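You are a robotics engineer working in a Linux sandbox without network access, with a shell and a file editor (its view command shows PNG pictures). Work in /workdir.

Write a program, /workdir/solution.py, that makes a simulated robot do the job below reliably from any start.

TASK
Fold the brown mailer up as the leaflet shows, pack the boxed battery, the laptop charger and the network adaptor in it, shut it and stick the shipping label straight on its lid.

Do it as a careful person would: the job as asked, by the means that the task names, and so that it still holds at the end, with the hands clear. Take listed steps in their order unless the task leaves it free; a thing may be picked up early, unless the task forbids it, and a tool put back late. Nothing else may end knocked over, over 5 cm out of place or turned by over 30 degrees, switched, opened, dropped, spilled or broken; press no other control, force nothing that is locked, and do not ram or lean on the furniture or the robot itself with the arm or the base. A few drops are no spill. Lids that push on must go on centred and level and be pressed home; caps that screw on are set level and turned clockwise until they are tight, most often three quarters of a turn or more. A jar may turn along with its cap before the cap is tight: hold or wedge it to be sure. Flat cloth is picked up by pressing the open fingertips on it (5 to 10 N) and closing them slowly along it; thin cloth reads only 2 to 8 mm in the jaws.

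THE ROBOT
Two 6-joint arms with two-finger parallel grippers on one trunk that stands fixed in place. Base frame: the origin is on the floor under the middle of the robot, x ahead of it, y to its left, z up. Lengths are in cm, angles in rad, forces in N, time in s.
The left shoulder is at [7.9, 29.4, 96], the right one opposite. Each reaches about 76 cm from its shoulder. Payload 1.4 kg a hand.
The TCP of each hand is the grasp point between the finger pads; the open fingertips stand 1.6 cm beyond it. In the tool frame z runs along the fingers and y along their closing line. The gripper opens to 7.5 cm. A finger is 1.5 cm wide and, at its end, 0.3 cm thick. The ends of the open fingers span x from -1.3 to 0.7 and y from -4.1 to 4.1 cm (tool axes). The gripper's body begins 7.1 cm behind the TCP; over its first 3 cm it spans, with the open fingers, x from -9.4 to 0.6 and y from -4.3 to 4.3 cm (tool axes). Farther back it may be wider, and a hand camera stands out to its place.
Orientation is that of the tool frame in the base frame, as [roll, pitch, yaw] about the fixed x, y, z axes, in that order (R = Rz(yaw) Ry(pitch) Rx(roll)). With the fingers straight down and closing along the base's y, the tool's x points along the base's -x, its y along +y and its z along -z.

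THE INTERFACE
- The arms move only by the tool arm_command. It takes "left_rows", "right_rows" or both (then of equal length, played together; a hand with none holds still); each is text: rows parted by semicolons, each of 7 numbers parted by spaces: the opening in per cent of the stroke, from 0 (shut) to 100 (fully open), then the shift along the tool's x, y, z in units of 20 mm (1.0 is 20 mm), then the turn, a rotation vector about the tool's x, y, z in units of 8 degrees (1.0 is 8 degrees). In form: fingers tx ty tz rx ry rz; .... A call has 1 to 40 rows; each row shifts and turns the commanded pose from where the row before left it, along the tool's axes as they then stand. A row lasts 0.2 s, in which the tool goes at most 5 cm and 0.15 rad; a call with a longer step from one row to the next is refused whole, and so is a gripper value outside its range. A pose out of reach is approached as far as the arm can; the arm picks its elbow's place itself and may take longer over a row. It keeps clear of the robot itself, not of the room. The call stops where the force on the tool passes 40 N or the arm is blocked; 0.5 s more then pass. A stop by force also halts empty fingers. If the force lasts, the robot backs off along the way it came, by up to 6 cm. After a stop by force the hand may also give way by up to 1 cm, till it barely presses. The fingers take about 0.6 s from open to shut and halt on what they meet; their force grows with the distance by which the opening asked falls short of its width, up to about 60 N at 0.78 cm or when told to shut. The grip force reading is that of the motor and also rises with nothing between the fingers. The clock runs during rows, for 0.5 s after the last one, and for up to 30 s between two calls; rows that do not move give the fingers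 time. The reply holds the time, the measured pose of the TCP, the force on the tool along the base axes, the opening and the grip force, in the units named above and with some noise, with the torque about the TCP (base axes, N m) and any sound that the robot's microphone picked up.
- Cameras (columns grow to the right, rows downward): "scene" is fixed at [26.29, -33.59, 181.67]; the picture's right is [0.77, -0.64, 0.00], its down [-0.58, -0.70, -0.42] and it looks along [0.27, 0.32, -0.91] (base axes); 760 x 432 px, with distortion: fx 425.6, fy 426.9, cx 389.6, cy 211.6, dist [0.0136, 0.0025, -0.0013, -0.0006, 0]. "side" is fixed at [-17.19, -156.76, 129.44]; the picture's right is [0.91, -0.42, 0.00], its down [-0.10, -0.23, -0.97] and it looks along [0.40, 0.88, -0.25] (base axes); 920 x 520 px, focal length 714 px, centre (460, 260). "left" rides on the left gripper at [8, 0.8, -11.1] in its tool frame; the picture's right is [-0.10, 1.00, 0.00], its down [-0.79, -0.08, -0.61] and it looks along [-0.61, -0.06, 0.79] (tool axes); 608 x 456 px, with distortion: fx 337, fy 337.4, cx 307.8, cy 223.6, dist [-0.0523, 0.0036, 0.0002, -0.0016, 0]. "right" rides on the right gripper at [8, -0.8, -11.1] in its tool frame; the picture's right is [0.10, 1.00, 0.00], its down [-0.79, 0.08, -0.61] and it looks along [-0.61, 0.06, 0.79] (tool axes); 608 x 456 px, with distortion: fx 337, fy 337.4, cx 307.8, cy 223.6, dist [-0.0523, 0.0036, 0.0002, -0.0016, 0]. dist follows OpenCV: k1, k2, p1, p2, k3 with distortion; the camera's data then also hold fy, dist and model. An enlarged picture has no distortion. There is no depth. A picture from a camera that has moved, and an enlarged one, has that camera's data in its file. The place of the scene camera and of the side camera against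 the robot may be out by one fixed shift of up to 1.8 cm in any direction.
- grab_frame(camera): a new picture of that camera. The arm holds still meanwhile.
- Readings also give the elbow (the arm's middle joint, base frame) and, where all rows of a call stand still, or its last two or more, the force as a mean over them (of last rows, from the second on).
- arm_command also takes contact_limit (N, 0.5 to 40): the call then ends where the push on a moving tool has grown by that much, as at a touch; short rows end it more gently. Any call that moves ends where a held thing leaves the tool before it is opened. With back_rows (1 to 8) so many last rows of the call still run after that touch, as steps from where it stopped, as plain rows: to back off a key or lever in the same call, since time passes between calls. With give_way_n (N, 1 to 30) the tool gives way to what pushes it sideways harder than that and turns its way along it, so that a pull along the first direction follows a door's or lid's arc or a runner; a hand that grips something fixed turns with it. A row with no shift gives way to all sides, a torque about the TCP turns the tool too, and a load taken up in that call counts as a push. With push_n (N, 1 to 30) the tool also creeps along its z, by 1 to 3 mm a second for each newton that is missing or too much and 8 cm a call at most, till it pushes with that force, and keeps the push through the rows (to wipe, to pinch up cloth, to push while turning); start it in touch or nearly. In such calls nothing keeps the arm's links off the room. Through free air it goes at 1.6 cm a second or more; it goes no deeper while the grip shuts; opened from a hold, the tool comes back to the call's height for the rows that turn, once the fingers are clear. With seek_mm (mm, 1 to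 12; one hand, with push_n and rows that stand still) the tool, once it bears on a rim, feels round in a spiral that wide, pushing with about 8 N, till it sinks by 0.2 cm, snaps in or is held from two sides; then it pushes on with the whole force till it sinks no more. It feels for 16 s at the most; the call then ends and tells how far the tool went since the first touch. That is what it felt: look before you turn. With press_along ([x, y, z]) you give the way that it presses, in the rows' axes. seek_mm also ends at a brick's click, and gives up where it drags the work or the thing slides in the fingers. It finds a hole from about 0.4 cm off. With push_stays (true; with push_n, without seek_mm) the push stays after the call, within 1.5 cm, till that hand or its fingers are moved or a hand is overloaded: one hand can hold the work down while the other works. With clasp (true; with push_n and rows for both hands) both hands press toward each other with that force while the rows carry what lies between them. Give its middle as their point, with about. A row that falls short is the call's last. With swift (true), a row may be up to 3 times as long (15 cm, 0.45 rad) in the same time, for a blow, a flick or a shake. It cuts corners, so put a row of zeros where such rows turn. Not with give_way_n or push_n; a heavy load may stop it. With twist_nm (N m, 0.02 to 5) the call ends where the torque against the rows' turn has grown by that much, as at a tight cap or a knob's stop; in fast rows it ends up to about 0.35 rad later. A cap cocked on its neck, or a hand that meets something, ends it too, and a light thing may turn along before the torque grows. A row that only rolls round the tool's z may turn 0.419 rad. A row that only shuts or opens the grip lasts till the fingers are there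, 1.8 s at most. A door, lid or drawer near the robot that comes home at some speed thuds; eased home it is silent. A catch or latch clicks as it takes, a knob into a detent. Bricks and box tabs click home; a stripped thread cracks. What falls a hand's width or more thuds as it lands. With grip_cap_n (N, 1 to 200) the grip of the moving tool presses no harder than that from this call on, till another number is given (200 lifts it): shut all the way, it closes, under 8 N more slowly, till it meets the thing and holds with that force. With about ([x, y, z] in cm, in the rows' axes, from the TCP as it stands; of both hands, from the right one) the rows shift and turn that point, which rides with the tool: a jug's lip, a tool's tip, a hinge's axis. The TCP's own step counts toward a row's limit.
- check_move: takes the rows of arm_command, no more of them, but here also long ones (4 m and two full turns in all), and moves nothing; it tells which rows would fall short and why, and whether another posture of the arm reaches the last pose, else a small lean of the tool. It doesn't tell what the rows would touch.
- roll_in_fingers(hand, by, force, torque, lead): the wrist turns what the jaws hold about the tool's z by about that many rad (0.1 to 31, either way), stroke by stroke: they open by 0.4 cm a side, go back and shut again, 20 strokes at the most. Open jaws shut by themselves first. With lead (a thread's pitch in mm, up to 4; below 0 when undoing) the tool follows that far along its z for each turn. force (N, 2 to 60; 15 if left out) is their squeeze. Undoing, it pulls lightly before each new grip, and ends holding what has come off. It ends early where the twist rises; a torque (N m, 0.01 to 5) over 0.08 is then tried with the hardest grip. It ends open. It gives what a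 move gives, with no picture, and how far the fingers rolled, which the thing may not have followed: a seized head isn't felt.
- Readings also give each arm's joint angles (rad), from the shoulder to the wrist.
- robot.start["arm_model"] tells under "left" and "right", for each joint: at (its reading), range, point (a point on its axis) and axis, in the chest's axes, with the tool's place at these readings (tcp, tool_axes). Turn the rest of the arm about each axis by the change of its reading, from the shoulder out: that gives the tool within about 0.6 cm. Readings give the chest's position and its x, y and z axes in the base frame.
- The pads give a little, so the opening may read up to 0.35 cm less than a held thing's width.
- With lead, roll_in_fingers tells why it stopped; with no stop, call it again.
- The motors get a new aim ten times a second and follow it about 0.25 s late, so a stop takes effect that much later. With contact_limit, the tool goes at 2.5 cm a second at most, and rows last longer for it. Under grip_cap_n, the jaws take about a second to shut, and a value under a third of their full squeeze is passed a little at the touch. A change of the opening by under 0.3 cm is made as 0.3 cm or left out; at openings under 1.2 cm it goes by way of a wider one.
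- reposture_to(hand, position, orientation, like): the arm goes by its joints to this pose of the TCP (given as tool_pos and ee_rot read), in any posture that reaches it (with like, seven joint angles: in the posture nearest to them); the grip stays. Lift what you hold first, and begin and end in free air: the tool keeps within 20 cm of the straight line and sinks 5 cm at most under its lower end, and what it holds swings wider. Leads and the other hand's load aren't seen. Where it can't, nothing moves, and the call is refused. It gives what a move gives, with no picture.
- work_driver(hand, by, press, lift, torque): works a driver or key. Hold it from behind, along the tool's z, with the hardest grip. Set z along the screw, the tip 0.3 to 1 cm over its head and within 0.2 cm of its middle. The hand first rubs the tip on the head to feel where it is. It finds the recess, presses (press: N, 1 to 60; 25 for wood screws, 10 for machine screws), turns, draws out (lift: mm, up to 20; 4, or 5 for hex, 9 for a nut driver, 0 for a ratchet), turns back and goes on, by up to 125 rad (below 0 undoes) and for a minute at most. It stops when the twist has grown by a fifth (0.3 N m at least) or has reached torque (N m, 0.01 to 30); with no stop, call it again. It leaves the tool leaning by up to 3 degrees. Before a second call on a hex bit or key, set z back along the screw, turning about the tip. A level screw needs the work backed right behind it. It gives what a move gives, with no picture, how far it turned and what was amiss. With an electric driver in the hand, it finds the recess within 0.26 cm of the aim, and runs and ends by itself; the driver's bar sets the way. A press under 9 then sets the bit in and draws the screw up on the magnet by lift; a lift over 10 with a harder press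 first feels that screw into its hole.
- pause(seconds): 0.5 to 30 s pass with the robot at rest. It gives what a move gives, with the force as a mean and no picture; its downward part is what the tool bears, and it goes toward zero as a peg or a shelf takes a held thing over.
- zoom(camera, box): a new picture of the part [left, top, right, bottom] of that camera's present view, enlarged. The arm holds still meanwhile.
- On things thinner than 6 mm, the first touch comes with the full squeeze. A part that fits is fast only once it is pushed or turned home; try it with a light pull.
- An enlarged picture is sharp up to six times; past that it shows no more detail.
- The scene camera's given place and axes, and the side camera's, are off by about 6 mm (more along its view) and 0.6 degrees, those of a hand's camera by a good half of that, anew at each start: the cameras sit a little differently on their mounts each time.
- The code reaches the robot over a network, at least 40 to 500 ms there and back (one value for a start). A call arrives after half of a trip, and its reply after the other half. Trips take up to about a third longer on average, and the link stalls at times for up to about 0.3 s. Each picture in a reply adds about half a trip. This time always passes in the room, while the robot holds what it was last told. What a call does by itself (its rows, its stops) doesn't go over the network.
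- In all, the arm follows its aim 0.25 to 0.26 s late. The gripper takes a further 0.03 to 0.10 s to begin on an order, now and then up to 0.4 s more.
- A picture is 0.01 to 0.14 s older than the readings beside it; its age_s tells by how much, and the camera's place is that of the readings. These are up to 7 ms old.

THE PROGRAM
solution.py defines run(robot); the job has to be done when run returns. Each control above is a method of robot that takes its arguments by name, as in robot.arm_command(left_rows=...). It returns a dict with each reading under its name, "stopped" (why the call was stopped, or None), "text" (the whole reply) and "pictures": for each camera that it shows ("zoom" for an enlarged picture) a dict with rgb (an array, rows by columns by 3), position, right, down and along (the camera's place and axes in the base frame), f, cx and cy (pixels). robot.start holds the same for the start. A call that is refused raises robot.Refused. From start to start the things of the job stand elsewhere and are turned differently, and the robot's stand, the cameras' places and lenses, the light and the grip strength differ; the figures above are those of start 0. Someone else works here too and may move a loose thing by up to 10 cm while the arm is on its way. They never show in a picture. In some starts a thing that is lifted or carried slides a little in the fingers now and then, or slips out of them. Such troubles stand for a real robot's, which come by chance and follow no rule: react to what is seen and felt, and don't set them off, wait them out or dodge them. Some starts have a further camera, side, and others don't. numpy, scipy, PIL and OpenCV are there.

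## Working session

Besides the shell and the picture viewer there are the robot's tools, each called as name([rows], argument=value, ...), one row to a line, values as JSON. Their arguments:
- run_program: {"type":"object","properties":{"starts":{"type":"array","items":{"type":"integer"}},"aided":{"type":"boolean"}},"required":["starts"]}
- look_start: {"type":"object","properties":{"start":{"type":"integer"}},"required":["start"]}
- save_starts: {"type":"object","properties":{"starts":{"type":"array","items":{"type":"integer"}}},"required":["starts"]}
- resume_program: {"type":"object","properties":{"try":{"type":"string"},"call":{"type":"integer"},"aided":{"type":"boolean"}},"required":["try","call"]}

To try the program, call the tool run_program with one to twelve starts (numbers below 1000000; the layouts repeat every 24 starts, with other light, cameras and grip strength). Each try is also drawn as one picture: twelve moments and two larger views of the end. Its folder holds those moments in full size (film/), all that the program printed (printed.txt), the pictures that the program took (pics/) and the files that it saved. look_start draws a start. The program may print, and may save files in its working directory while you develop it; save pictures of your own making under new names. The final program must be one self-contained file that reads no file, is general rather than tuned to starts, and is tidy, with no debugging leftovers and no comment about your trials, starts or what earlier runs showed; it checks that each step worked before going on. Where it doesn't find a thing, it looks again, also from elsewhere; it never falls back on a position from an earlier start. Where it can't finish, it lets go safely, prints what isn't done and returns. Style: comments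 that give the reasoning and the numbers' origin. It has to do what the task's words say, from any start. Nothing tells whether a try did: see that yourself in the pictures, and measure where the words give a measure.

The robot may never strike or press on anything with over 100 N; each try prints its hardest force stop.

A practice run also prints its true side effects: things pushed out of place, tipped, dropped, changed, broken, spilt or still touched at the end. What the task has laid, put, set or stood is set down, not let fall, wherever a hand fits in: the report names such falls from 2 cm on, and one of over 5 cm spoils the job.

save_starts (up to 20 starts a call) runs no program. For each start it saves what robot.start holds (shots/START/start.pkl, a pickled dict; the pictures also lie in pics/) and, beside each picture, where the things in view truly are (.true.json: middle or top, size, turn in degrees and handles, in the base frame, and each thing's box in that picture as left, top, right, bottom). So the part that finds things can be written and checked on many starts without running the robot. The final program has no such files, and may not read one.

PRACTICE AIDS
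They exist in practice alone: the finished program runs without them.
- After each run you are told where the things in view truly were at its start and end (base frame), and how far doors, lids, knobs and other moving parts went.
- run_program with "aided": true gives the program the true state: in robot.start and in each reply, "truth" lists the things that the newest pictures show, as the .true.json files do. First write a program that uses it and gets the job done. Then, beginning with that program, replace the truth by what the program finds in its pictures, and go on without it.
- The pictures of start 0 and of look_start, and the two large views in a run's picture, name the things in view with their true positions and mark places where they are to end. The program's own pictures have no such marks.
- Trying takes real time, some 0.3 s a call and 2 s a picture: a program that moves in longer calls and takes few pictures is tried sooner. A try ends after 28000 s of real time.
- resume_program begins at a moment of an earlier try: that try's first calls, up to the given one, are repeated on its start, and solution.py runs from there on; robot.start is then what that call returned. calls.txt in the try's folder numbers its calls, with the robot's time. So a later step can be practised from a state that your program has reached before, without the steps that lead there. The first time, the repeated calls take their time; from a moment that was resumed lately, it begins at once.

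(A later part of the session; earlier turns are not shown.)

run_program(starts=[3,11,16,17,18,23], aided=true)

```text
start 3: the program ran to its end; ended at 144 s after 79 calls; force stops 0; side effects: none; picture: runs/107_start3/film.png
truly, at the start (base frame, cm): brown mailer middle [42.4, 2.2, 74.1], turned -100.0 degrees; boxed battery middle [56.8, 42.6, 74.8], turned 141.0 degrees; brown mailer inside top [42.8, 2.2, 74.3], turned -100.0 degrees; laptop charger middle [62.3, 25.4, 75.1], turned -168.0 degrees; network adaptor middle [37.4, -32.0, 74.8], turned 8.0 degrees; shipping label middle [46.8, -37.3, 81.5], turned -77.0 degrees; brown mailer right front ear middle [32.1, -8.3, 74.1], turned to -0.0 degrees (shut 90.0, open 0.0); brown mailer front wall middle [34.0, 3.7, 74.1], turned to -0.0 degrees (shut 90.0, open 0.0); brown mailer right outer wall middle [40.1, -11.6, 74.1], turned to -0.0 degrees (shut 90.0, open 0.0); brown mailer right wall top middle [39.4, -15.5, 74.1], turned to 0.0 degrees (shut 90.0, open 0.0); brown mailer right inner wall middle [38.8, -19.3, 74.1], turned to 0.0 degrees (shut 90.0, open 0.0); brown mailer right back ear middle [48.7, -11.1, 74.1], turned to 0.0 degrees (shut 90.0, open 0.0); brown mailer left front ear middle [36.2, 15.6, 74.1], turned to -0.0 degrees (shut 90.0, open 0.0); brown mailer back wall middle [50.9, 0.8, 74.1], turned to -0.0 degrees (shut 90.0, open 0.0); brown mailer left inner wall middle [46.1, 23.8, 74.1], turned to 0.0 degrees (shut 90.0, open 0.0); brown mailer left outer wall middle [44.8, 16.0, 74.1], turned to -0.0 degrees (shut 90.0, open 0.0)
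truly, at the end (base frame, cm): brown mailer middle [42.4, 2.2, 74.1], turned -100.0 degrees; boxed battery middle [56.8, 42.6, 74.8], turned 141.0 degrees; brown mailer inside top [42.8, 2.2, 74.3], turned -100.0 degrees; laptop charger middle [62.3, 25.4, 75.1], turned -168.0 degrees; network adaptor middle [37.4, -32.0, 74.8], turned 8.0 degrees; shipping label middle [45.9, -37.8, 81.5], turned -72.0 degrees; label feeder middle [50.2, -36.4, 77.7], turned -72.0 degrees; brown mailer right inner wall middle [38.8, -19.3, 74.1], turned to 0.0 degrees (shut 90.0, open 0.0); brown mailer right wall top middle [39.4, -15.5, 74.1], turned to 0.0 degrees (shut 90.0, open 0.0); brown mailer left front ear middle [36.2, 15.6, 74.1], turned to -0.0 degrees (shut 90.0, open 0.0); brown mailer left inner wall middle [46.1, 23.8, 74.1], turned to 0.0 degrees (shut 90.0, open 0.0); brown mailer left wall top middle [45.4, 20.0, 74.1], turned to 0.0 degrees (shut 90.0, open 0.0); brown mailer right outer wall middle [40.1, -11.6, 74.1], turned to -0.0 degrees (shut 90.0, open 0.0); brown mailer right back ear middle [48.7, -11.1, 74.1], turned to 0.0 degrees (shut 90.0, open 0.0); brown mailer left outer wall middle [44.8, 16.0, 74.1], turned to -0.0 degrees (shut 90.0, open 0.0); brown mailer right lid wing middle [57.0, -12.3, 74.1], turned to 0.0 degrees (shut 90.0, open 0.0)
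truly, parts that move: brown mailer right front ear turns from 90 (shut) to 0 (open) degrees: -0 at the start, -0 to -0 on the way, -0 at the end; brown mailer front wall turns from 90 (shut) to 0 (open) degrees: -0 at the start, -0 to -0 on the way, -0 at the end; brown mailer right outer wall turns from 90 (shut) to 0 (open) degrees: -0 at the start, -0 to -0 on the way, -0 at the end; brown mailer right wall top turns from 90 (shut) to 0 (open) degrees: 0 at the start, 0 to 0 on the way, 0 at the end; brown mailer right inner wall turns from 90 (shut) to 0 (open) degrees: 0 at the start, 0 to 0 on the way, 0 at the end; brown mailer right back ear turns from 90 (shut) to 0 (open) degrees: 0 at the start, 0 to 0 on the way, 0 at the end; brown mailer left front ear turns from 90 (shut) to 0 (open) degrees: -0 at the start, -0 to -0 on the way, -0 at the end; brown mailer back wall turns from 90 (shut) to 0 (open) degrees: -0 at the start, -0 to -0 on the way, -0 at the end

start 11: the program ran to its end; ended at 210 s after 117 calls; force stops 0; side effects: none; picture: runs/107_start11/film.png
truly, at the start (base frame, cm): brown mailer middle [40.3, -12.5, 74.1], turned 32.0 degrees; boxed battery middle [54.7, 27.2, 74.8], turned 155.0 degrees; brown mailer inside top [40.1, -12.2, 74.3], turned 32.0 degrees; laptop charger middle [30.5, 31.7, 75.1], turned -147.0 degrees; network adaptor middle [26.5, -31.5, 74.8], turned 41.0 degrees; shipping label middle [43.4, -39.2, 81.5], turned -81.0 degrees; brown mailer tuck flap middle [27.1, 8.7, 74.1], turned to -0.0 degrees (shut 90.0, open 0.0); brown mailer lid middle [31.4, 1.9, 74.1], turned to -0.0 degrees (shut 90.0, open 0.0); brown mailer left front ear middle [34.4, -26.0, 74.1], turned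 to -0.0 degrees (shut 90.0, open 0.0); brown mailer left outer wall middle [28.4, -19.9, 74.1], turned to -0.0 degrees (shut 90.0, open 0.0); brown mailer left wall top middle [25.0, -22.0, 74.1], turned to -0.0 degrees (shut 90.0, open 0.0); brown mailer left lid wing middle [21.3, -4.5, 74.1], turned to 0.0 degrees (shut 90.0, open 0.0); brown mailer front wall middle [44.8, -19.7, 74.1], turned to -0.0 degrees (shut 90.0, open 0.0); brown mailer left back ear middle [25.6, -11.8, 74.1], turned to 0.0 degrees (shut 90.0, open 0.0); brown mailer left inner wall middle [21.7, -24.0, 74.1], turned to -0.0 degrees (shut 90.0, open 0.0); brown mailer back wall middle [35.8, -5.2, 74.1], turned to -0.0 degrees (shut 90.0, open 0.0)
truly, at the end (base frame, cm): brown mailer middle [40.3, -12.5, 74.1], turned 32.0 degrees; boxed battery middle [54.7, 27.2, 74.8], turned 155.0 degrees; brown mailer inside top [40.1, -12.2, 74.3], turned 32.0 degrees; laptop charger middle [30.5, 31.7, 75.1], turned -147.0 degrees; network adaptor middle [26.5, -31.5, 74.8], turned 41.0 degrees; shipping label middle [39.8, -39.0, 81.5], turned -79.0 degrees; label feeder middle [44.2, -38.1, 77.7], turned -79.0 degrees; brown mailer left front ear middle [34.4, -26.0, 74.1], turned to -0.0 degrees (shut 90.0, open 0.0); brown mailer left wall top middle [25.0, -22.0, 74.1], turned to -0.0 degrees (shut 90.0, open 0.0); brown mailer left inner wall middle [21.7, -24.0, 74.1], turned to -0.0 degrees (shut 90.0, open 0.0); brown mailer left outer wall middle [28.4, -19.9, 74.1], turned to -0.0 degrees (shut 90.0, open 0.0); brown mailer front wall middle [44.8, -19.7, 74.1], turned to -0.0 degrees (shut 90.0, open 0.0); brown mailer tuck flap middle [27.1, 8.7, 74.1], turned to -0.0 degrees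 (shut 90.0, open 0.0); brown mailer left back ear middle [25.6, -11.8, 74.1], turned to 0.0 degrees (shut 90.0, open 0.0); brown mailer right front ear middle [55.1, -13.2, 74.1], turned to -0.0 degrees (shut 90.0, open 0.0); brown mailer right lid wing middle [41.5, 8.0, 74.1], turned to 0.0 degrees (shut 90.0, open 0.0)
truly, parts that move: brown mailer tuck flap turns from 90 (shut) to 0 (open) degrees: -0 at the start, -0 to -0 on the way, -0 at the end; brown mailer lid turns from 90 (shut) to 0 (open) degrees: -0 at the start, -0 to -0 on the way, -0 at the end; brown mailer left front ear turns from 90 (shut) to 0 (open) degrees: -0 at the start, -0 to -0 on the way, -0 at the end; brown mailer left outer wall turns from 90 (shut) to 0 (open) degrees: -0 at the start, -0 to -0 on the way, -0 at the end; brown mailer left wall top turns from 90 (shut) to 0 (open) degrees: -0 at the start, -0 to -0 on the way, -0 at the end; brown mailer left lid wing turns from 90 (shut) to 0 (open) degrees: 0 at the start, 0 to 0 on the way, 0 at the end; brown mailer front wall turns from 90 (shut) to 0 (open) degrees: -0 at the start, -0 to -0 on the way, -0 at the end; brown mailer left back ear turns from 90 (shut) to 0 (open) degrees: 0 at the start, 0 to 0 on the way, 0 at the end

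start 16: the program ran to its end; ended at 133 s after 75 calls; force stops 0; side effects: sp label is still touched; picture: runs/107_start16/film.png
truly, at the start (base frame, cm): brown mailer middle [39.0, -3.7, 74.1], turned -78.0 degrees; boxed battery middle [58.6, 26.4, 74.8], turned 80.0 degrees; brown mailer inside top [39.4, -3.6, 74.3], turned -78.0 degrees; laptop charger middle [44.9, 33.5, 75.1], turned 121.0 degrees; network adaptor middle [53.8, -23.3, 74.8], turned -92.0 degrees; shipping label middle [43.2, -46.2, 81.5], turned -65.0 degrees; brown mailer left front ear middle [28.3, 6.5, 74.1], turned to -0.0 degrees (shut 90.0, open 0.0); brown mailer left outer wall middle [36.2, 10.0, 74.1], turned to -0.0 degrees (shut 90.0, open 0.0); brown mailer left wall top middle [35.3, 13.9, 74.1], turned to 0.0 degrees (shut 90.0, open 0.0); brown mailer left inner wall middle [34.5, 17.7, 74.1], turned to 0.0 degrees (shut 90.0, open 0.0); brown mailer left back ear middle [44.8, 9.9, 74.1], turned to 0.0 degrees (shut 90.0, open 0.0); brown mailer front wall middle [30.7, -5.4, 74.1], turned to -0.0 degrees (shut 90.0, open 0.0); brown mailer right front ear middle [33.3, -17.3, 74.1], turned to -0.0 degrees (shut 90.0, open 0.0); brown mailer back wall middle [47.4, -1.9, 74.1], turned to -0.0 degrees (shut 90.0, open 0.0); brown mailer right outer wall middle [41.9, -17.4, 74.1], turned to -0.0 degrees (shut 90.0, open 0.0); brown mailer left lid wing middle [53.1, 11.4, 74.1], turned to 0.0 degrees (shut 90.0, open 0.0)
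truly, at the end (base frame, cm): brown mailer middle [39.0, -3.7, 74.1], turned -78.0 degrees; boxed battery middle [58.6, 26.4, 74.8], turned 80.0 degrees; brown mailer inside top [39.4, -3.6, 74.3], turned -78.0 degrees; laptop charger middle [44.9, 33.5, 75.1], turned 121.0 degrees; network adaptor middle [53.8, -23.3, 74.8], turned -92.0 degrees; shipping label middle [41.4, -47.5, 90.5], turned -75.0 degrees; label feeder middle [47.3, -44.3, 77.7], turned -65.0 degrees; brown mailer right inner wall middle [43.5, -25.1, 74.1], turned to 0.0 degrees (shut 90.0, open 0.0); brown mailer left inner wall middle [34.5, 17.7, 74.1], turned to 0.0 degrees (shut 90.0, open 0.0); brown mailer right wall top middle [42.7, -21.3, 74.1], turned to 0.0 degrees (shut 90.0, open 0.0); brown mailer left wall top middle [35.3, 13.9, 74.1], turned to 0.0 degrees (shut 90.0, open 0.0); brown mailer right outer wall middle [41.9, -17.4, 74.1], turned to -0.0 degrees (shut 90.0, open 0.0); brown mailer right front ear middle [33.3, -17.3, 74.1], turned to -0.0 degrees (shut 90.0, open 0.0); brown mailer left outer wall middle [36.2, 10.0, 74.1], turned to -0.0 degrees (shut 90.0, open 0.0); brown mailer left front ear middle [28.3, 6.5, 74.1], turned to -0.0 degrees (shut 90.0, open 0.0); brown mailer left back ear middle [44.8, 9.9, 74.1], turned to 0.0 degrees (shut 90.0, open 0.0)
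truly, parts that move: brown mailer left front ear turns from 90 (shut) to 0 (open) degrees: -0 at the start, -0 to -0 on the way, -0 at the end; brown mailer left outer wall turns from 90 (shut) to 0 (open) degrees: -0 at the start, -0 to -0 on the way, -0 at the end; brown mailer left wall top turns from 90 (shut) to 0 (open) degrees: 0 at the start, 0 to 0 on the way, 0 at the end; brown mailer left inner wall turns from 90 (shut) to 0 (open) degrees: 0 at the start, 0 to 0 on the way, 0 at the end; brown mailer left back ear turns from 90 (shut) to 0 (open) degrees: 0 at the start, 0 to 0 on the way, 0 at the end; brown mailer front wall turns from 90 (shut) to 0 (open) degrees: -0 at the start, -0 to -0 on the way, -0 at the end; brown mailer right front ear turns from 90 (shut) to 0 (open) degrees: -0 at the start, -0 to -0 on the way, -0 at the end; brown mailer back wall turns from 90 (shut) to 0 (open) degrees: -0 at the start, -0 to -0 on the way, -0 at the end

start 17: the program ran to its end; ended at 221 s after 122 calls; force stops 0; side effects: none; picture: runs/107_start17/film.png
truly, at the start (base frame, cm): brown mailer middle [46.3, 11.0, 74.1], turned -131.0 degrees; boxed battery middle [56.3, 42.3, 74.8], turned -80.0 degrees; brown mailer inside top [46.6, 10.7, 74.3], turned -131.0 degrees; laptop charger middle [40.1, 38.3, 75.1], turned 157.0 degrees; network adaptor middle [35.0, -16.1, 74.8], turned -124.0 degrees; shipping label middle [44.6, -29.2, 81.5], turned -65.0 degrees; brown mailer right inner wall middle [32.0, -5.5, 74.1], turned to 0.0 degrees (shut 90.0, open 0.0); brown mailer right wall top middle [34.5, -2.6, 74.1], turned to 0.0 degrees (shut 90.0, open 0.0); brown mailer right outer wall middle [37.1,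 0.4, 74.1], turned to -0.0 degrees (shut 90.0, open 0.0); brown mailer right front ear middle [32.0, 7.3, 74.1], turned to -0.0 degrees (shut 90.0, open 0.0); brown mailer right back ear middle [44.7, -3.7, 74.1], turned to 0.0 degrees (shut 90.0, open 0.0); brown mailer right lid wing middle [51.2, -9.0, 74.1], turned to 0.0 degrees (shut 90.0, open 0.0); brown mailer front wall middle [39.9, 16.6, 74.1], turned to -0.0 degrees (shut 90.0, open 0.0); brown mailer back wall middle [52.8, 5.4, 74.1], turned to -0.0 degrees (shut 90.0, open 0.0); label feeder middle [48.6, -27.3, 77.7], turned -65.0 degrees; brown mailer lid middle [59.1, -0.2, 74.1], turned to -0.0 degrees (shut 90.0, open 0.0)
truly, at the end (base frame, cm): brown mailer middle [46.3, 11.0, 74.1], turned -131.0 degrees; boxed battery middle [56.3, 42.3, 74.8], turned -80.0 degrees; brown mailer inside top [46.6, 10.7, 74.3], turned -131.0 degrees; laptop charger middle [40.1, 38.3, 75.1], turned 157.0 degrees; network adaptor middle [35.0, -16.1, 74.8], turned -124.0 degrees; shipping label middle [43.5, -28.8, 81.5], turned -71.0 degrees; label feeder middle [47.8, -27.3, 77.7], turned -71.0 degrees; brown mailer right inner wall middle [32.0, -5.5, 74.1], turned to 0.0 degrees (shut 90.0, open 0.0); brown mailer right wall top middle [34.5, -2.6, 74.1], turned to 0.0 degrees (shut 90.0, open 0.0); brown mailer right lid wing middle [51.2, -9.0, 74.1], turned to 0.0 degrees (shut 90.0, open 0.0); brown mailer right back ear middle [44.7, -3.7, 74.1], turned to 0.0 degrees (shut 90.0, open 0.0); brown mailer right outer wall middle [37.1, 0.4, 74.1], turned to -0.0 degrees (shut 90.0, open 0.0); brown mailer left front ear middle [48.0, 25.7, 74.1], turned to -0.0 degrees (shut 90.0, open 0.0); brown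 mailer front wall middle [39.9, 16.6, 74.1], turned to -0.0 degrees (shut 90.0, open 0.0); brown mailer right front ear middle [32.0, 7.3, 74.1], turned to -0.0 degrees (shut 90.0, open 0.0); brown mailer lid middle [59.1, -0.2, 74.1], turned to -0.0 degrees (shut 90.0, open 0.0)
truly, parts that move: brown mailer right inner wall turns from 90 (shut) to 0 (open) degrees: 0 at the start, 0 to 0 on the way, 0 at the end; brown mailer right wall top turns from 90 (shut) to 0 (open) degrees: 0 at the start, 0 to 0 on the way, 0 at the end; brown mailer right outer wall turns from 90 (shut) to 0 (open) degrees: -0 at the start, -0 to -0 on the way, -0 at the end; brown mailer right front ear turns from 90 (shut) to 0 (open) degrees: -0 at the start, -0 to -0 on the way, -0 at the end; brown mailer right back ear turns from 90 (shut) to 0 (open) degrees: 0 at the start, 0 to 0 on the way, 0 at the end; brown mailer right lid wing turns from 90 (shut) to 0 (open) degrees: 0 at the start, 0 to 0 on the way, 0 at the end; brown mailer front wall turns from 90 (shut) to 0 (open) degrees: -0 at the start, -0 to -0 on the way, -0 at the end; brown mailer back wall turns from 90 (shut) to 0 (open) degrees: -0 at the start, -0 to -0 on the way, -0 at the end

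start 18: the program ran to its end; ended at 130 s after 86 calls; force stops 0; side effects: sp label is still touched; picture: runs/107_start18/film.png
truly, at the start (base frame, cm): brown mailer middle [46.4, -21.0, 74.1], turned -16.0 degrees; boxed battery middle [40.9, 26.0, 74.8], turned -12.0 degrees; brown mailer inside top [46.6, -20.6, 74.3], turned -16.0 degrees; laptop charger middle [30.1, 11.0, 75.1], turned 158.0 degrees; network adaptor middle [27.8, -36.9, 74.8], turned 95.0 degrees; shipping label middle [35.1, -38.5, 81.5], turned -115.0 degrees; brown mailer left lid wing middle [39.6, -1.6, 74.1], turned to 0.0 degrees (shut 90.0, open 0.0); brown mailer left back ear middle [37.0, -9.6, 74.1], turned to 0.0 degrees (shut 90.0, open 0.0); brown mailer left inner wall middle [25.4, -15.0, 74.1], turned to 0.0 degrees (shut 90.0, open 0.0); brown mailer left wall top middle [29.1, -16.1, 74.1], turned to 0.0 degrees (shut 90.0, open 0.0); brown mailer left front ear middle [32.5, -25.7, 74.1], turned to -0.0 degrees (shut 90.0, open 0.0); label feeder middle [39.2, -40.4, 77.7], turned -115.0 degrees; brown mailer left outer wall middle [33.0, -17.2, 74.1], turned to -0.0 degrees (shut 90.0, open 0.0); brown mailer front wall middle [44.1, -29.2, 74.1], turned to -0.0 degrees (shut 90.0, open 0.0); brown mailer lid middle [51.0, -4.6, 74.1], turned to -0.0 degrees (shut 90.0, open 0.0); brown mailer tuck flap middle [53.2, 3.1, 74.1], turned to -0.0 degrees (shut 90.0, open 0.0)
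truly, at the end (base frame, cm): brown mailer middle [46.4, -21.0, 74.1], turned -16.0 degrees; boxed battery middle [40.9, 26.0, 74.8], turned -12.0 degrees; brown mailer inside top [46.6, -20.6, 74.3], turned -16.0 degrees; laptop charger middle [30.1, 11.0, 75.1], turned 158.0 degrees; network adaptor middle [27.8, -36.9, 74.8], turned 95.0 degrees; shipping label middle [33.4, -37.0, 90.4], turned -107.0 degrees; label feeder middle [38.1, -39.9, 77.7], turned -111.0 degrees; brown mailer left front ear middle [32.5, -25.7, 74.1], turned to -0.0 degrees (shut 90.0, open 0.0); brown mailer front wall middle [44.1, -29.2, 74.1], turned to -0.0 degrees (shut 90.0, open 0.0); brown mailer left outer wall middle [33.0, -17.2, 74.1], turned to -0.0 degrees (shut 90.0, open 0.0); brown mailer left wall top middle [29.1, -16.1, 74.1], turned to 0.0 degrees (shut 90.0, open 0.0); brown mailer left inner wall middle [25.4, -15.0, 74.1], turned to 0.0 degrees (shut 90.0, open 0.0); brown mailer right front ear middle [55.9, -32.3, 74.1], turned to -0.0 degrees (shut 90.0, open 0.0); brown mailer left back ear middle [37.0, -9.6, 74.1], turned to 0.0 degrees (shut 90.0, open 0.0); brown mailer back wall middle [48.8, -12.7, 74.1], turned to -0.0 degrees (shut 90.0, open 0.0); brown mailer right outer wall middle [59.9, -24.7, 74.1], turned to -0.0 degrees (shut 90.0, open 0.0)
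truly, parts that move: brown mailer left lid wing turns from 90 (shut) to 0 (open) degrees: 0 at the start, 0 to 0 on the way, 0 at the end; brown mailer left back ear turns from 90 (shut) to 0 (open) degrees: 0 at the start, 0 to 0 on the way, 0 at the end; brown mailer left inner wall turns from 90 (shut) to 0 (open) degrees: 0 at the start, 0 to 0 on the way, 0 at the end; brown mailer left wall top turns from 90 (shut) to 0 (open) degrees: 0 at the start, 0 to 0 on the way, 0 at the end; brown mailer left front ear turns from 90 (shut) to 0 (open) degrees: -0 at the start, -0 to -0 on the way, -0 at the end; brown mailer left outer wall turns from 90 (shut) to 0 (open) degrees: -0 at the start, -0 to -0 on the way, -0 at the end; brown mailer front wall turns from 90 (shut) to 0 (open) degrees: -0 at the start, -0 to -0 on the way, -0 at the end; brown mailer lid turns from 90 (shut) to 0 (open) degrees: -0 at the start, -0 to -0 on the way, -0 at the end

start 23: the program ran to its end; ended at 207 s after 117 calls; force stops 0; side effects: sp label is still touched; picture: runs/107_start23/film.png
truly, at the start (base frame, cm): brown mailer middle [36.4, -7.2, 74.1], turned -80.0 degrees; boxed battery middle [55.2, 22.4, 74.8], turned -170.0 degrees; brown mailer inside top [36.8, -7.1, 74.3], turned -80.0 degrees; laptop charger middle [33.2, 30.5, 75.1], turned 22.0 degrees; network adaptor middle [30.6, -36.5, 74.8], turned -91.0 degrees; shipping label middle [37.4, -45.7, 81.5], turned -94.0 degrees; brown mailer left front ear middle [26.0, 3.3, 74.1], turned to -0.0 degrees (shut 90.0, open 0.0); brown mailer left outer wall middle [33.9, 6.6, 74.1], turned to -0.0 degrees (shut 90.0, open 0.0); brown mailer left wall top middle [33.2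, 10.5, 74.1], turned to 0.0 degrees (shut 90.0, open 0.0); brown mailer left inner wall middle [32.5, 14.4, 74.1], turned to 0.0 degrees (shut 90.0, open 0.0); brown mailer right front ear middle [30.3, -20.6, 74.1], turned to -0.0 degrees (shut 90.0, open 0.0); brown mailer front wall middle [28.0, -8.7, 74.1], turned to -0.0 degrees (shut 90.0, open 0.0); brown mailer right outer wall middle [38.9, -20.9, 74.1], turned to -0.0 degrees (shut 90.0, open 0.0); brown mailer right wall top middle [39.6, -24.9, 74.1], turned to 0.0 degrees (shut 90.0, open 0.0); brown mailer left back ear middle [42.5, 6.3, 74.1], turned to 0.0 degrees (shut 90.0, open 0.0); brown mailer right inner wall middle [40.3, -28.7, 74.1], turned to 0.0 degrees (shut 90.0, open 0.0)
truly, at the end (base frame, cm): brown mailer middle [36.4, -7.2, 74.1], turned -80.0 degrees; boxed battery middle [55.2, 22.4, 74.8], turned -170.0 degrees; brown mailer inside top [36.8, -7.1, 74.3], turned -80.0 degrees; laptop charger middle [33.2, 30.5, 75.1], turned 22.0 degrees; network adaptor middle [30.6, -36.5, 74.8], turned -91.0 degrees; shipping label middle [33.8, -44.3, 91.1], turned -116.0 degrees; label feeder middle [39.2, -45.0, 77.7], turned -109.0 degrees; brown mailer left inner wall middle [32.5, 14.4, 74.1], turned to 0.0 degrees (shut 90.0, open 0.0); brown mailer left wall top middle [33.2, 10.5, 74.1], turned to 0.0 degrees (shut 90.0, open 0.0); brown mailer right inner wall middle [40.3, -28.7, 74.1], turned to 0.0 degrees (shut 90.0, open 0.0); brown mailer left outer wall middle [33.9, 6.6, 74.1], turned to -0.0 degrees (shut 90.0, open 0.0); brown mailer right wall top middle [39.6, -24.9, 74.1], turned to 0.0 degrees (shut 90.0, open 0.0); brown mailer left front ear middle [26.0, 3.3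, 74.1], turned to -0.0 degrees (shut 90.0, open 0.0); brown mailer right front ear middle [30.3, -20.6, 74.1], turned to -0.0 degrees (shut 90.0, open 0.0); brown mailer right outer wall middle [38.9, -20.9, 74.1], turned to -0.0 degrees (shut 90.0, open 0.0); brown mailer left back ear middle [42.5, 6.3, 74.1], turned to 0.0 degrees (shut 90.0, open 0.0)
truly, parts that move: brown mailer left front ear turns from 90 (shut) to 0 (open) degrees: -0 at the start, -0 to -0 on the way, -0 at the end; brown mailer left outer wall turns from 90 (shut) to 0 (open) degrees: -0 at the start, -0 to -0 on the way, -0 at the end; brown mailer left wall top turns from 90 (shut) to 0 (open) degrees: 0 at the start, 0 to 0 on the way, 0 at the end; brown mailer left inner wall turns from 90 (shut) to 0 (open) degrees: 0 at the start, 0 to 0 on the way, 0 at the end; brown mailer right front ear turns from 90 (shut) to 0 (open) degrees: -0 at the start, -0 to -0 on the way, -0 at the end; brown mailer front wall turns from 90 (shut) to 0 (open) degrees: -0 at the start, -0 to -0 on the way, -0 at the end; brown mailer right outer wall turns from 90 (shut) to 0 (open) degrees: -0 at the start, -0 to -0 on the way, -0 at the end; brown mailer right wall top turns from 90 (shut) to 0 (open) degrees: 0 at the start, 0 to 0 on the way, 0 at the end
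```

```bash
cd /workdir; dev/log 150
```

```text
## 107_start3
 cal max 0.15 18
 gauge -0.6 0.0 1.0
 edge 30.7 b -0.4 0.2 -0.2; c -0.2 0.5 -1.1; a -0.1 0.3 2.5; -0.4 -0.3 0.0
== cal n61 t104 p24 cpu5 42.5 2.7 -99 
 label 25 -20 right -0.1 -0.3 -1.1
 at [2.6 -2.2 0.8] [-0 -0.1 -0.3]
 shut [2.4 -2.4 0.5] 0.02
 twist 1.9 -20.0 [2.4 -2.4 0.6] 0.9 0.02
 twist 1.9 -10.0 [2.3 -2.2 0.6] 0.9 0.02
 twist 1.9 0.0 [2.3 -2.2 0.5] 1.0 0.02
 twist 1.9 10.0 [2.4 -2.5 0.5] 1.0 0.02
 twist 1.9 20.0 [2.5 -2.7 0.4] 1.0 0.04
result False [45.9, -37.8, 81.5] y-72 t0 [81.4, 81.6]
 label 25 -20 right -0.1 -0.3 -0.2
FAIL lab Trouble("the right hand can't reach its work")
## 107_start11
 cal max 0.09 18
 gauge -0.6 0.3 -0.2
 edge 20.0 b -0.1 0.3 -0.0; c -0.1 0.4 -1.6; a 0.2 -0.1 1.3; -0.3 0.1 0.8
== cal n61 t98 p24 cpu5 39.6 -12.6 32 
 label 40 -20 right -0.0 0.1 0.8
 at [2.7 -2 0.8] [0 0 -0.3]
 shut [2.4 -2.5 0.7] 0.03
 twist 1.9 -20.0 [2.4 -2.4 0.8] 1.1 0.03
 twist 1.9 -10.0 [2.2 -2.3 0.7] 1.1 0.03
 twist 1.9 0.0 [2 -2.4 0.6] 1.2 0.03
 twist 1.9 10.0 [1.8 -2.7 0.5] 1.3 0.03
 twist 1.9 20.0 [1.7 -2.8 0.4] 1.4 0.03
result False [42.4, -39.1, 81.5] y-80 t0 [81.4, 81.6]
 label 40 -20 right 0.0 0.1 0.4
 at [3.1 -2.2 0.6] [0.1 0.2 -0]
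 shut [2.8 -2.4 0.7] 0.03
 twist 2.4 -20.0 [2.8 -2.5 0.8] 1.1 0.03
 twist 2.4 -10.0 [2.6 -2.4 0.6] 1.2 0.03
 twist 2.4 0.0 [2.4 -2.5 0.5] 1.3 0.03
 twist 2.4 10.0 [2.2 -2.9 0.4] 1.4 0.03
 twist 2.4 20.0 [2.1 -3.1 0.3] 1.5 0.03
result False [41.0, -39.1, 81.5] y-79 t0 [81.5, 81.6]
 label 40 -20 right 0.1 0.2 1.1
 at [2.4 -2.2 0.5] [0 0.3 0.1]
 shut [2 -2.4 0.6] 0.03
 twist 1.5 -20.0 [1.9 -2.5 0.7] 1.1 0.03
 twist 1.5 -10.0 [1.6 -2.5 0.6] 1.2 0.03
 twist 1.5 0.0 [1.6 -2.6 0.5] 1.3 0.03
 twist 1.5 10.0 [1.3 -3 0.4] 1.4 0.03
 twist 1.5 20.0 [1.1 -3 0.3] 1.4 0.03
result False [39.8, -39.0, 81.5] y-79 t0 [81.5, 81.6]
 label 40 -20 right -0.0 1.6 -1.6
 at [3.8 -2.8 1.8] [-0.1 0.8 -1.2]
 shut [3.6 -2.8 1] 0.0
 twist 2.8 -20.0 [3.5 -1.9 2.8] -1.0 0.0
result True [39.8, -39.0, 81.5] y-79 t0 [81.5, 81.6]
== lab n117 t210 p33 cpu7 39.6 -12.6 32 
## 107_start16
 cal max 0.1 18
 gauge 0.2 0.5 -0.5
 edge 26.3 b -0.1 0.2 0.2; c -0.3 0.2 -1.3; a -0.1 -0.0 0.4; -0.3 0.2 0.2
== cal n61 t108 p24 cpu6 39.5 -3.8 -79 
 label 20 5 left 0.2 0.0 0.1
 at [-0.8 -2.5 0.1] [0.1 0.3 0.3]
 shut [-0.8 -2.5 0.7] 0.0
 twist 0.5 -20.0 [-0.8 -2.5 0.8] 0.6 0.0
 twist 0.5 -10.0 [-0.6 -2.4 1] 0.4 0.04
 twist 0.5 0.0 [-0.4 -2.2 2.1] -0.7 0.04
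result True [41.4, -47.5, 90.5] y-75 t3 [89.7, 91.2]
== lab n75 t133 p27 cpu6 39.5 -3.8 -79 
## 107_start17
 cal max 0.22 18
 gauge 0.5 1.0 -0.6
 edge 26.0 b 0.4 -0.2 0.8; c -0.1 0.5 0.3; a -0.3 0.1 -0.7; -0.3 0.2 0.1
== cal n61 t106 p24 cpu5 46.8 10.0 -132 
 label 20 -15 left -0.3 0.0 0.8
 at [-2 -2.6 0] [-0 0.2 0.4]
 shut [-2.1 -2.6 0.7] 0.02
 twist 1.5 -20.0 [-2.1 -2.6 0.9] 0.6 0.02
 twist 1.5 -10.0 [-1.9 -2.5 0.8] 0.6 0.02
 twist 1.5 0.0 [-1.9 -2.4 0.8] 0.6 0.04
 twist 1.5 10.0 [-1.8 -2.4 0.7] 0.7 0.02
 twist 1.5 20.0 [-1.8 -2.4 0.7] 0.7 0.02
result False [44.2, -29.1, 81.5] y-67 t0 [81.5, 81.6]
 label 20 -15 left -0.3 0.1 0.7
 at [-2.4 -2.5 0.2] [-0 0.1 0.2]
 shut [-2.4 -2.5 0.6] 0.02
 twist 2.0 -20.0 [-2.4 -2.5 0.8] 0.7 0.02
 twist 2.0 -10.0 [-2.3 -2.4 0.7] 0.7 0.02
 twist 2.0 0.0 [-2.2 -2.2 0.7] 0.7 0.02
 twist 2.0 10.0 [-2 -2.1 0.6] 0.8 0.02
 twist 2.0 20.0 [-2.2 -2.3 0.5] 0.9 0.02
result False [44.0, -29.0, 81.5] y-68 t0 [81.5, 81.6]
 label 20 -15 left -0.3 0.0 0.9
 at [-1.6 -2.6 0.2] [0 0.3 0.2]
 shut [-1.6 -2.7 0.7] 0.02
 twist 1.1 -20.0 [-1.7 -2.7 0.9] 0.6 0.02
 twist 1.1 -10.0 [-1.5 -2.6 0.9] 0.6 0.02
 twist 1.1 0.0 [-1.4 -2.5 0.8] 0.6 0.02
 twist 1.1 10.0 [-1.4 -2.4 0.7] 0.7 0.02
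 twist 1.1 20.0 [-1.5 -2.5 0.7] 0.7 0.02
result False [43.7, -28.9, 81.5] y-70 t0 [81.5, 81.6]
 label 20 -15 left -0.4 0.1 0.1
 at [-2.7 -2.5 0.6] [-0.2 0.1 -0.2]
 shut [-2.7 -2.6 0.7] 0.02
 twist 2.4 -20.0 [-2.7 -2.6 0.8] 0.6 0.02
 twist 2.4 -10.0 [-2.5 -2.5 0.7] 0.7 0.02
 twist 2.4 0.0 [-2.4 -2.3 0.7] 0.7 0.02
 twist 2.4 10.0 [-2.4 -2.3 0.7] 0.7 0.02
 twist 2.4 20.0 [-2.5 -2.4 0.3] 1.1 0.02
result False [43.5, -28.8, 81.5] y-71 t0 [81.4, 81.6]
== lab n122 t221 p33 cpu7 46.8 10.0 -132 
## 107_start18
 cal max 0.11 18
 gauge -0.2 0.2 -0.0
 edge 20.0 b 0.3 -0.1 0.3; c -0.1 -0.1 -3.7; a 80.5 -64.4 86.2; -89.9 -5.7 144.8
== cal n72 t107 p30 cpu7 46.2 -20.7 -16 
 label 50 5 right 0.2 0.0 -0.3
 at [0.8 -1.4 0.4] [0.1 -0.1 -0.1]
 shut [0.7 -2 0.8] 0.03
 twist 0.5 -20.0 [0.7 -2.3 0.9] 1.0 0.03
 twist 0.5 -10.0 [0.9 -2.6 1.3] 0.6 0.03
 twist 0.5 0.0 [0.2 -1.2 2.8] -0.9 0.03
result True [33.4, -37.0, 90.4] y-107 t30 [87.6, 93.3]
== lab n86 t130 p33 cpu7 46.2 -20.7 -16 
## 107_start23
 cal max 0.23 18
 gauge -0.1 0.2 0.1
 edge 25.7 b 0.1 0.3 0.3; c -0.3 -0.7 -0.4; a -0.4 0.0 1.1; -0.4 -0.3 -0.8
== cal n75 t123 p31 cpu6 36.6 -7.1 -80 
 label 40 5 left 0.1 -0.2 -0.5
 at [-0.7 -1.7 0.6] [-0.1 -0.1 -0.2]
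 shut [-0.6 -2.2 0.5] 0.0
 twist 0.5 -20.0 [-0.7 -2.3 0.7] 1.1 0.0
 twist 0.5 -10.0 [-1.2 -2.7 0.6] 1.1 0.0
 twist 0.5 0.0 [-1.3 -2.9 0.6] 1.2 0.0
 twist 0.5 10.0 [-1.3 -2.8 0.5] 1.3 0.0
 twist 0.5 20.0 [-1.1 -2.8 0.5] 1.3 0.03
result False [36.5, -44.8, 81.5] y-100 t0 [81.5, 81.6]
 label 40 5 left 0.1 -0.1 -0.2
 at [-1.3 -1.9 0.4] [0 0.2 0]
 shut [-1.1 -2.3 0.5] 0.03
 twist 1.0 -20.0 [-1.1 -2.4 0.6] 1.2 0.03
 twist 1.0 -10.0 [-1.7 -3 0.6] 1.1 0.03
 twist 1.0 0.0 [-1.7 -2.9 0.6] 1.2 0.03
 twist 1.0 10.0 [-1.5 -2.9 0.5] 1.2 0.03
 twist 1.0 20.0 [-1.5 -2.9 0.5] 1.3 0.03
result False [35.6, -44.1, 81.5] y-105 t0 [81.5, 81.6]
 label 40 5 left 0.2 -0.1 -0.3
 at [-0.5 -1.9 0.5] [0.1 0.1 -0.1]
 shut [-0.3 -2.4 0.5] 0.03
 twist 0.1 -20.0 [-0.3 -2.6 0.7] 1.1 0.03
 twist 0.1 -10.0 [-0.4 -2.5 1.3] 0.5 0.03
 twist 0.1 0.0 [0.3 -1.3 2.9] -1.1 0.03
result True [33.8, -44.3, 91.1] y-116 t12 [89.2, 92.9]
== lab n117 t207 p38 cpu8 36.6 -7.1 -80 
```

```bash
cd /workdir; ls old/exp; grep -l -i "twist\|peel" old/exp/* ; ls runs | wc -l
```

```text
base.py
cal.py
cal4.py
dbg.py
e.py
fold.py
l.py
l2.py
l3.py
l4.py
l5.py
l6.py
l7.py
l8.py
pack.py
t.py
old/exp/l3.py
121
```

```bash
cd /workdir; ls runs | tail -34 | tr '\n' ' '; for f in l3 l5 l8; do echo "--- $f"; cat old/exp/$f.py | cut -c1-260; done
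```

```text
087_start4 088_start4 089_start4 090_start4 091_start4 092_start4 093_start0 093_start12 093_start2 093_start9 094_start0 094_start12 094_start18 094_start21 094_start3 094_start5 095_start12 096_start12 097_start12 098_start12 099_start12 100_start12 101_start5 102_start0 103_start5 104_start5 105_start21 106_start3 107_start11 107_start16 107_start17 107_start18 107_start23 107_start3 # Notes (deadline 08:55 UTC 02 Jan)
--- l3
def lab(R,tag,B=None,cams=('side',),r=14):
    for c in cams:
        T=R.at('right'); shot(R,pose(p=apply(T,TIP)),c,(2,0,0),r)
    t=truth(R.last).get('shipping label')
    if t: print('  ',tag,t['centre'],t['yaw'],t['tilt'],t['size'],t['foot_top_z'],'' if B is None else apply(inv(B),t['centre']).round(1))
def strip(L,a,r=1.0,x=0): return H(L,(x,-1.27-r*np.cos(rad(a)),r*np.sin(rad(a))),ori(0,90-a,90))
def labpose(R):
    t=thing(R,'shipping label'); return pose(rot(UP*rad(t['yaw'])),[*t['centre'][:2],81.5])
def moment(R,side):
    q=solve_arm(side,R.read(side))[0]; t=(solve_arm(side,R.cmd[side])[0]-q)*STIFFNESS; return np.linalg.solve(jacobian(side,q).T,t)
def take(R):
    B,V=box(R); L=R.mem['L']=labpose(R)
    T=strip(L,25,x=-.3); A=shifted(T,T[:3,2]*-5)
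    R.move('right',joints('right',R.aim('right'),A),grip=40); R.move('right',[T],speed=4); say(R,L,'right','at')
    R.move('right',[T]*5,grip=0,grip_cap_n=200); say(R,L,'right','shut'+wg(R,'right'))
    R.move('right',[shifted(T,L[:3,:3]@(-3,-13,0))],speed=4); L=R.mem['L']=labpose(R); R.move('right',[strip(L,25)],speed=4); say(R,L,'right')
    Rm=choose('left',L,[((-5,4.5,0),[])],0,tx=range(30,71,10),ty=range(0,61,10),az=range(-180,180,30),other=arm_balls('right',strip(L,25),0),skip=PANELS,zone=2)
    T=H(L,(-5,4.5,0),Rm); R.move('left',joints('left',R.aim('left'),shifted(T,UP*8))+[shifted(T,UP*1)],grip=0); R.move('left',[T,(T,-UP*30)],speed=3); say(R,L,'left'); lab(R,'held',L)
def peel(R):
    L=R.mem['L']; T=strip(L,25)
    def free(tag):
        W=moment(R,'right'); T1=inv(L)@R.at('right'); t=truth(R.robot.zoom(camera='side',box=[400,330,620,500]))['shipping label']
        print(tag,apply(T1,TIP).round(1),'F',(W[:3]@L[:3,:3]).round(1),'M',(W[3:]@L[:3,:3]).round(0),wg(R,'right'),t['centre'],t['yaw'],t['tilt'],t['foot_top_z'],R.reply['stopped']); return t['foot_top_z'][0]>82.2
    for f in ((0,0,15),(0,0,22),(0,0,28),(0,0,34),(0,-15,15),(0,-22,10),(0,-28,0),(0,-34,0)):
        R.move('right',[(T,L[:3,:3]@f)],speed=4)
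        if free(str(f)): return
def run(robot): SHOW[:]=['xx']; steps_run(robot,[tuck1,take,peel])
--- l5
def lab(R,tag,B=None,cams=('side',),r=14):
    for c in cams:
        T=R.at('right'); shot(R,pose(p=apply(T,TIP)),c,(2,0,0),r)
    t=truth(R.last).get('shipping label')
    if t: print('  ',tag,t['centre'],t['yaw'],t['tilt'],t['size'],t['foot_top_z'],'' if B is None else apply(inv(B),t['centre']).round(1))
def strip(L,a,r=1.0,x=0): return H(L,(x,-1.27-r*np.cos(rad(a)),r*np.sin(rad(a))),ori(0,90-a,90))
def labpose(R):
    t=thing(R,'shipping label'); return pose(rot(UP*rad(t['yaw'])),[*t['centre'][:2],81.5])
def moment(R,side):
    q=solve_arm(side,R.read(side))[0]; t=(solve_arm(side,R.cmd[side])[0]-q)*STIFFNESS; return np.linalg.solve(jacobian(side,q).T,t)
class Skip:
    def __init__(s,r,n): s._r=r; s.k=n; s.start=r.start; s.Refused=r.Refused
    def __getattr__(s,name):
        def g(**k):
            s.k-=1
            return getattr(s._r,name)(**k) if s.k<0 else dict(s.start,stopped=None)
        return g
def run(robot):
    SHOW[:]=['xx']; R=setup(Skip(robot,1)); L=pose(rot(UP*rad(-102)),[58.4,-30,81.5]); T=strip(L,30); C=L@pose(p=(0,-2.5,0))
    tw=lambda a:(C@pose(rot(UP*rad(a)))@inv(C)@T,UP*4)
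    R.grip['right']=0; R.goal['right']=tw(5)[0]; R.move('right',[tw(5)])
    def free(tag):
        W=moment(R,'right'); T1=inv(L)@R.at('right'); t=truth(R.robot.zoom(camera='side',box=[490,410,570,455]))['shipping label']
        print(tag,apply(T1,TIP).round(2),'F',(W[:3]@L[:3,:3]).round(1),'M',(W[3:]@L[:3,:3]).round(0),wg(R,'right'),t['centre'],t['yaw'],t['tilt'],t['foot_top_z']); return t['tilt']>4
    for a in (6,7,8,9,10,11,12,14,16,18,20):
        R.move('right',[tw(a)]*4,speed=4)
        if free(a): break
    R.robot.grab_frame(camera='right')
--- l8
def strip(L,a,r=1.0,x=0): return H(L,(x,-1.27-r*np.cos(rad(a)),r*np.sin(rad(a))),ori(0,90-a,90))
def moment(R,side):
    q=solve_arm(side,R.read(side))[0]; t=(solve_arm(side,R.cmd[side])[0]-q)*STIFFNESS; return np.linalg.solve(jacobian(side,q).T,t)
def run(robot):
    SHOW[:]=['xx']; R=setup(robot); t=truth(robot.grab_frame(camera='scene'))['shipping label']; L=pose(rot(UP*rad(t['yaw'])),[*t['centre'][:2],81.5]); print(t['centre'],t['yaw'])
    v=View(robot.start['pictures']['scene']); c=v.project(L[:3,3]); robot.zoom(camera='scene',box=[c[0]-30,c[1]-20,c[0]+30,c[1]+20])
    def free(tag):
        T1=inv(L)@R.at('right'); tt=truth(R.reply); t=tt.get('shipping label'); f=tt.get('label feeder'); W=moment(R,'right')
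        print(tag,'t%.0f'%R.reply['clock'],apply(T1,TIP).round(1),'F',(W[:3]@L[:3,:3]).round(0),'M',(W[3:]@L[:3,:3]).round(0),wg(R,'right'),t and (apply(inv(L),t['centre']).round(1),t['yaw'],t['tilt']),t['foot_top_z'][1],f and f['yaw'])
        return t and f and abs(t['tilt']-f['tilt'])>4
    V=lambda *f: L[:3,:3]@np.array(f,float); T=strip(L,30,1.2); A=shifted(T,T[:3,2]*-4)
    R.move('right',[shifted(R.aim('right'),UP*5)]+joints('right',shifted(R.aim('right'),UP*5),shifted(A,UP*6))+[A],grip=36)
    for x in (.6,.3,0,-.3,-.6):
        T=strip(L,30,1.2,x); C=T@pose(p=(0,0,1.1))
        R.move('right',[shifted(T,T[:3,2]*-1.5),T],speed=4); R.move('right',[T]*5,grip=0,grip_cap_n=200); free(x)
        for a in (12,24,-12,0):
            R.move('right',[(C@pose(rot([0,rad(a)*np.sign(T[2,1]),0]))@inv(C)@T,V(0,0,4))]*2,speed=5)
            if free(('  ',a)): return
        R.move('right',[T]*3,grip=36)
```

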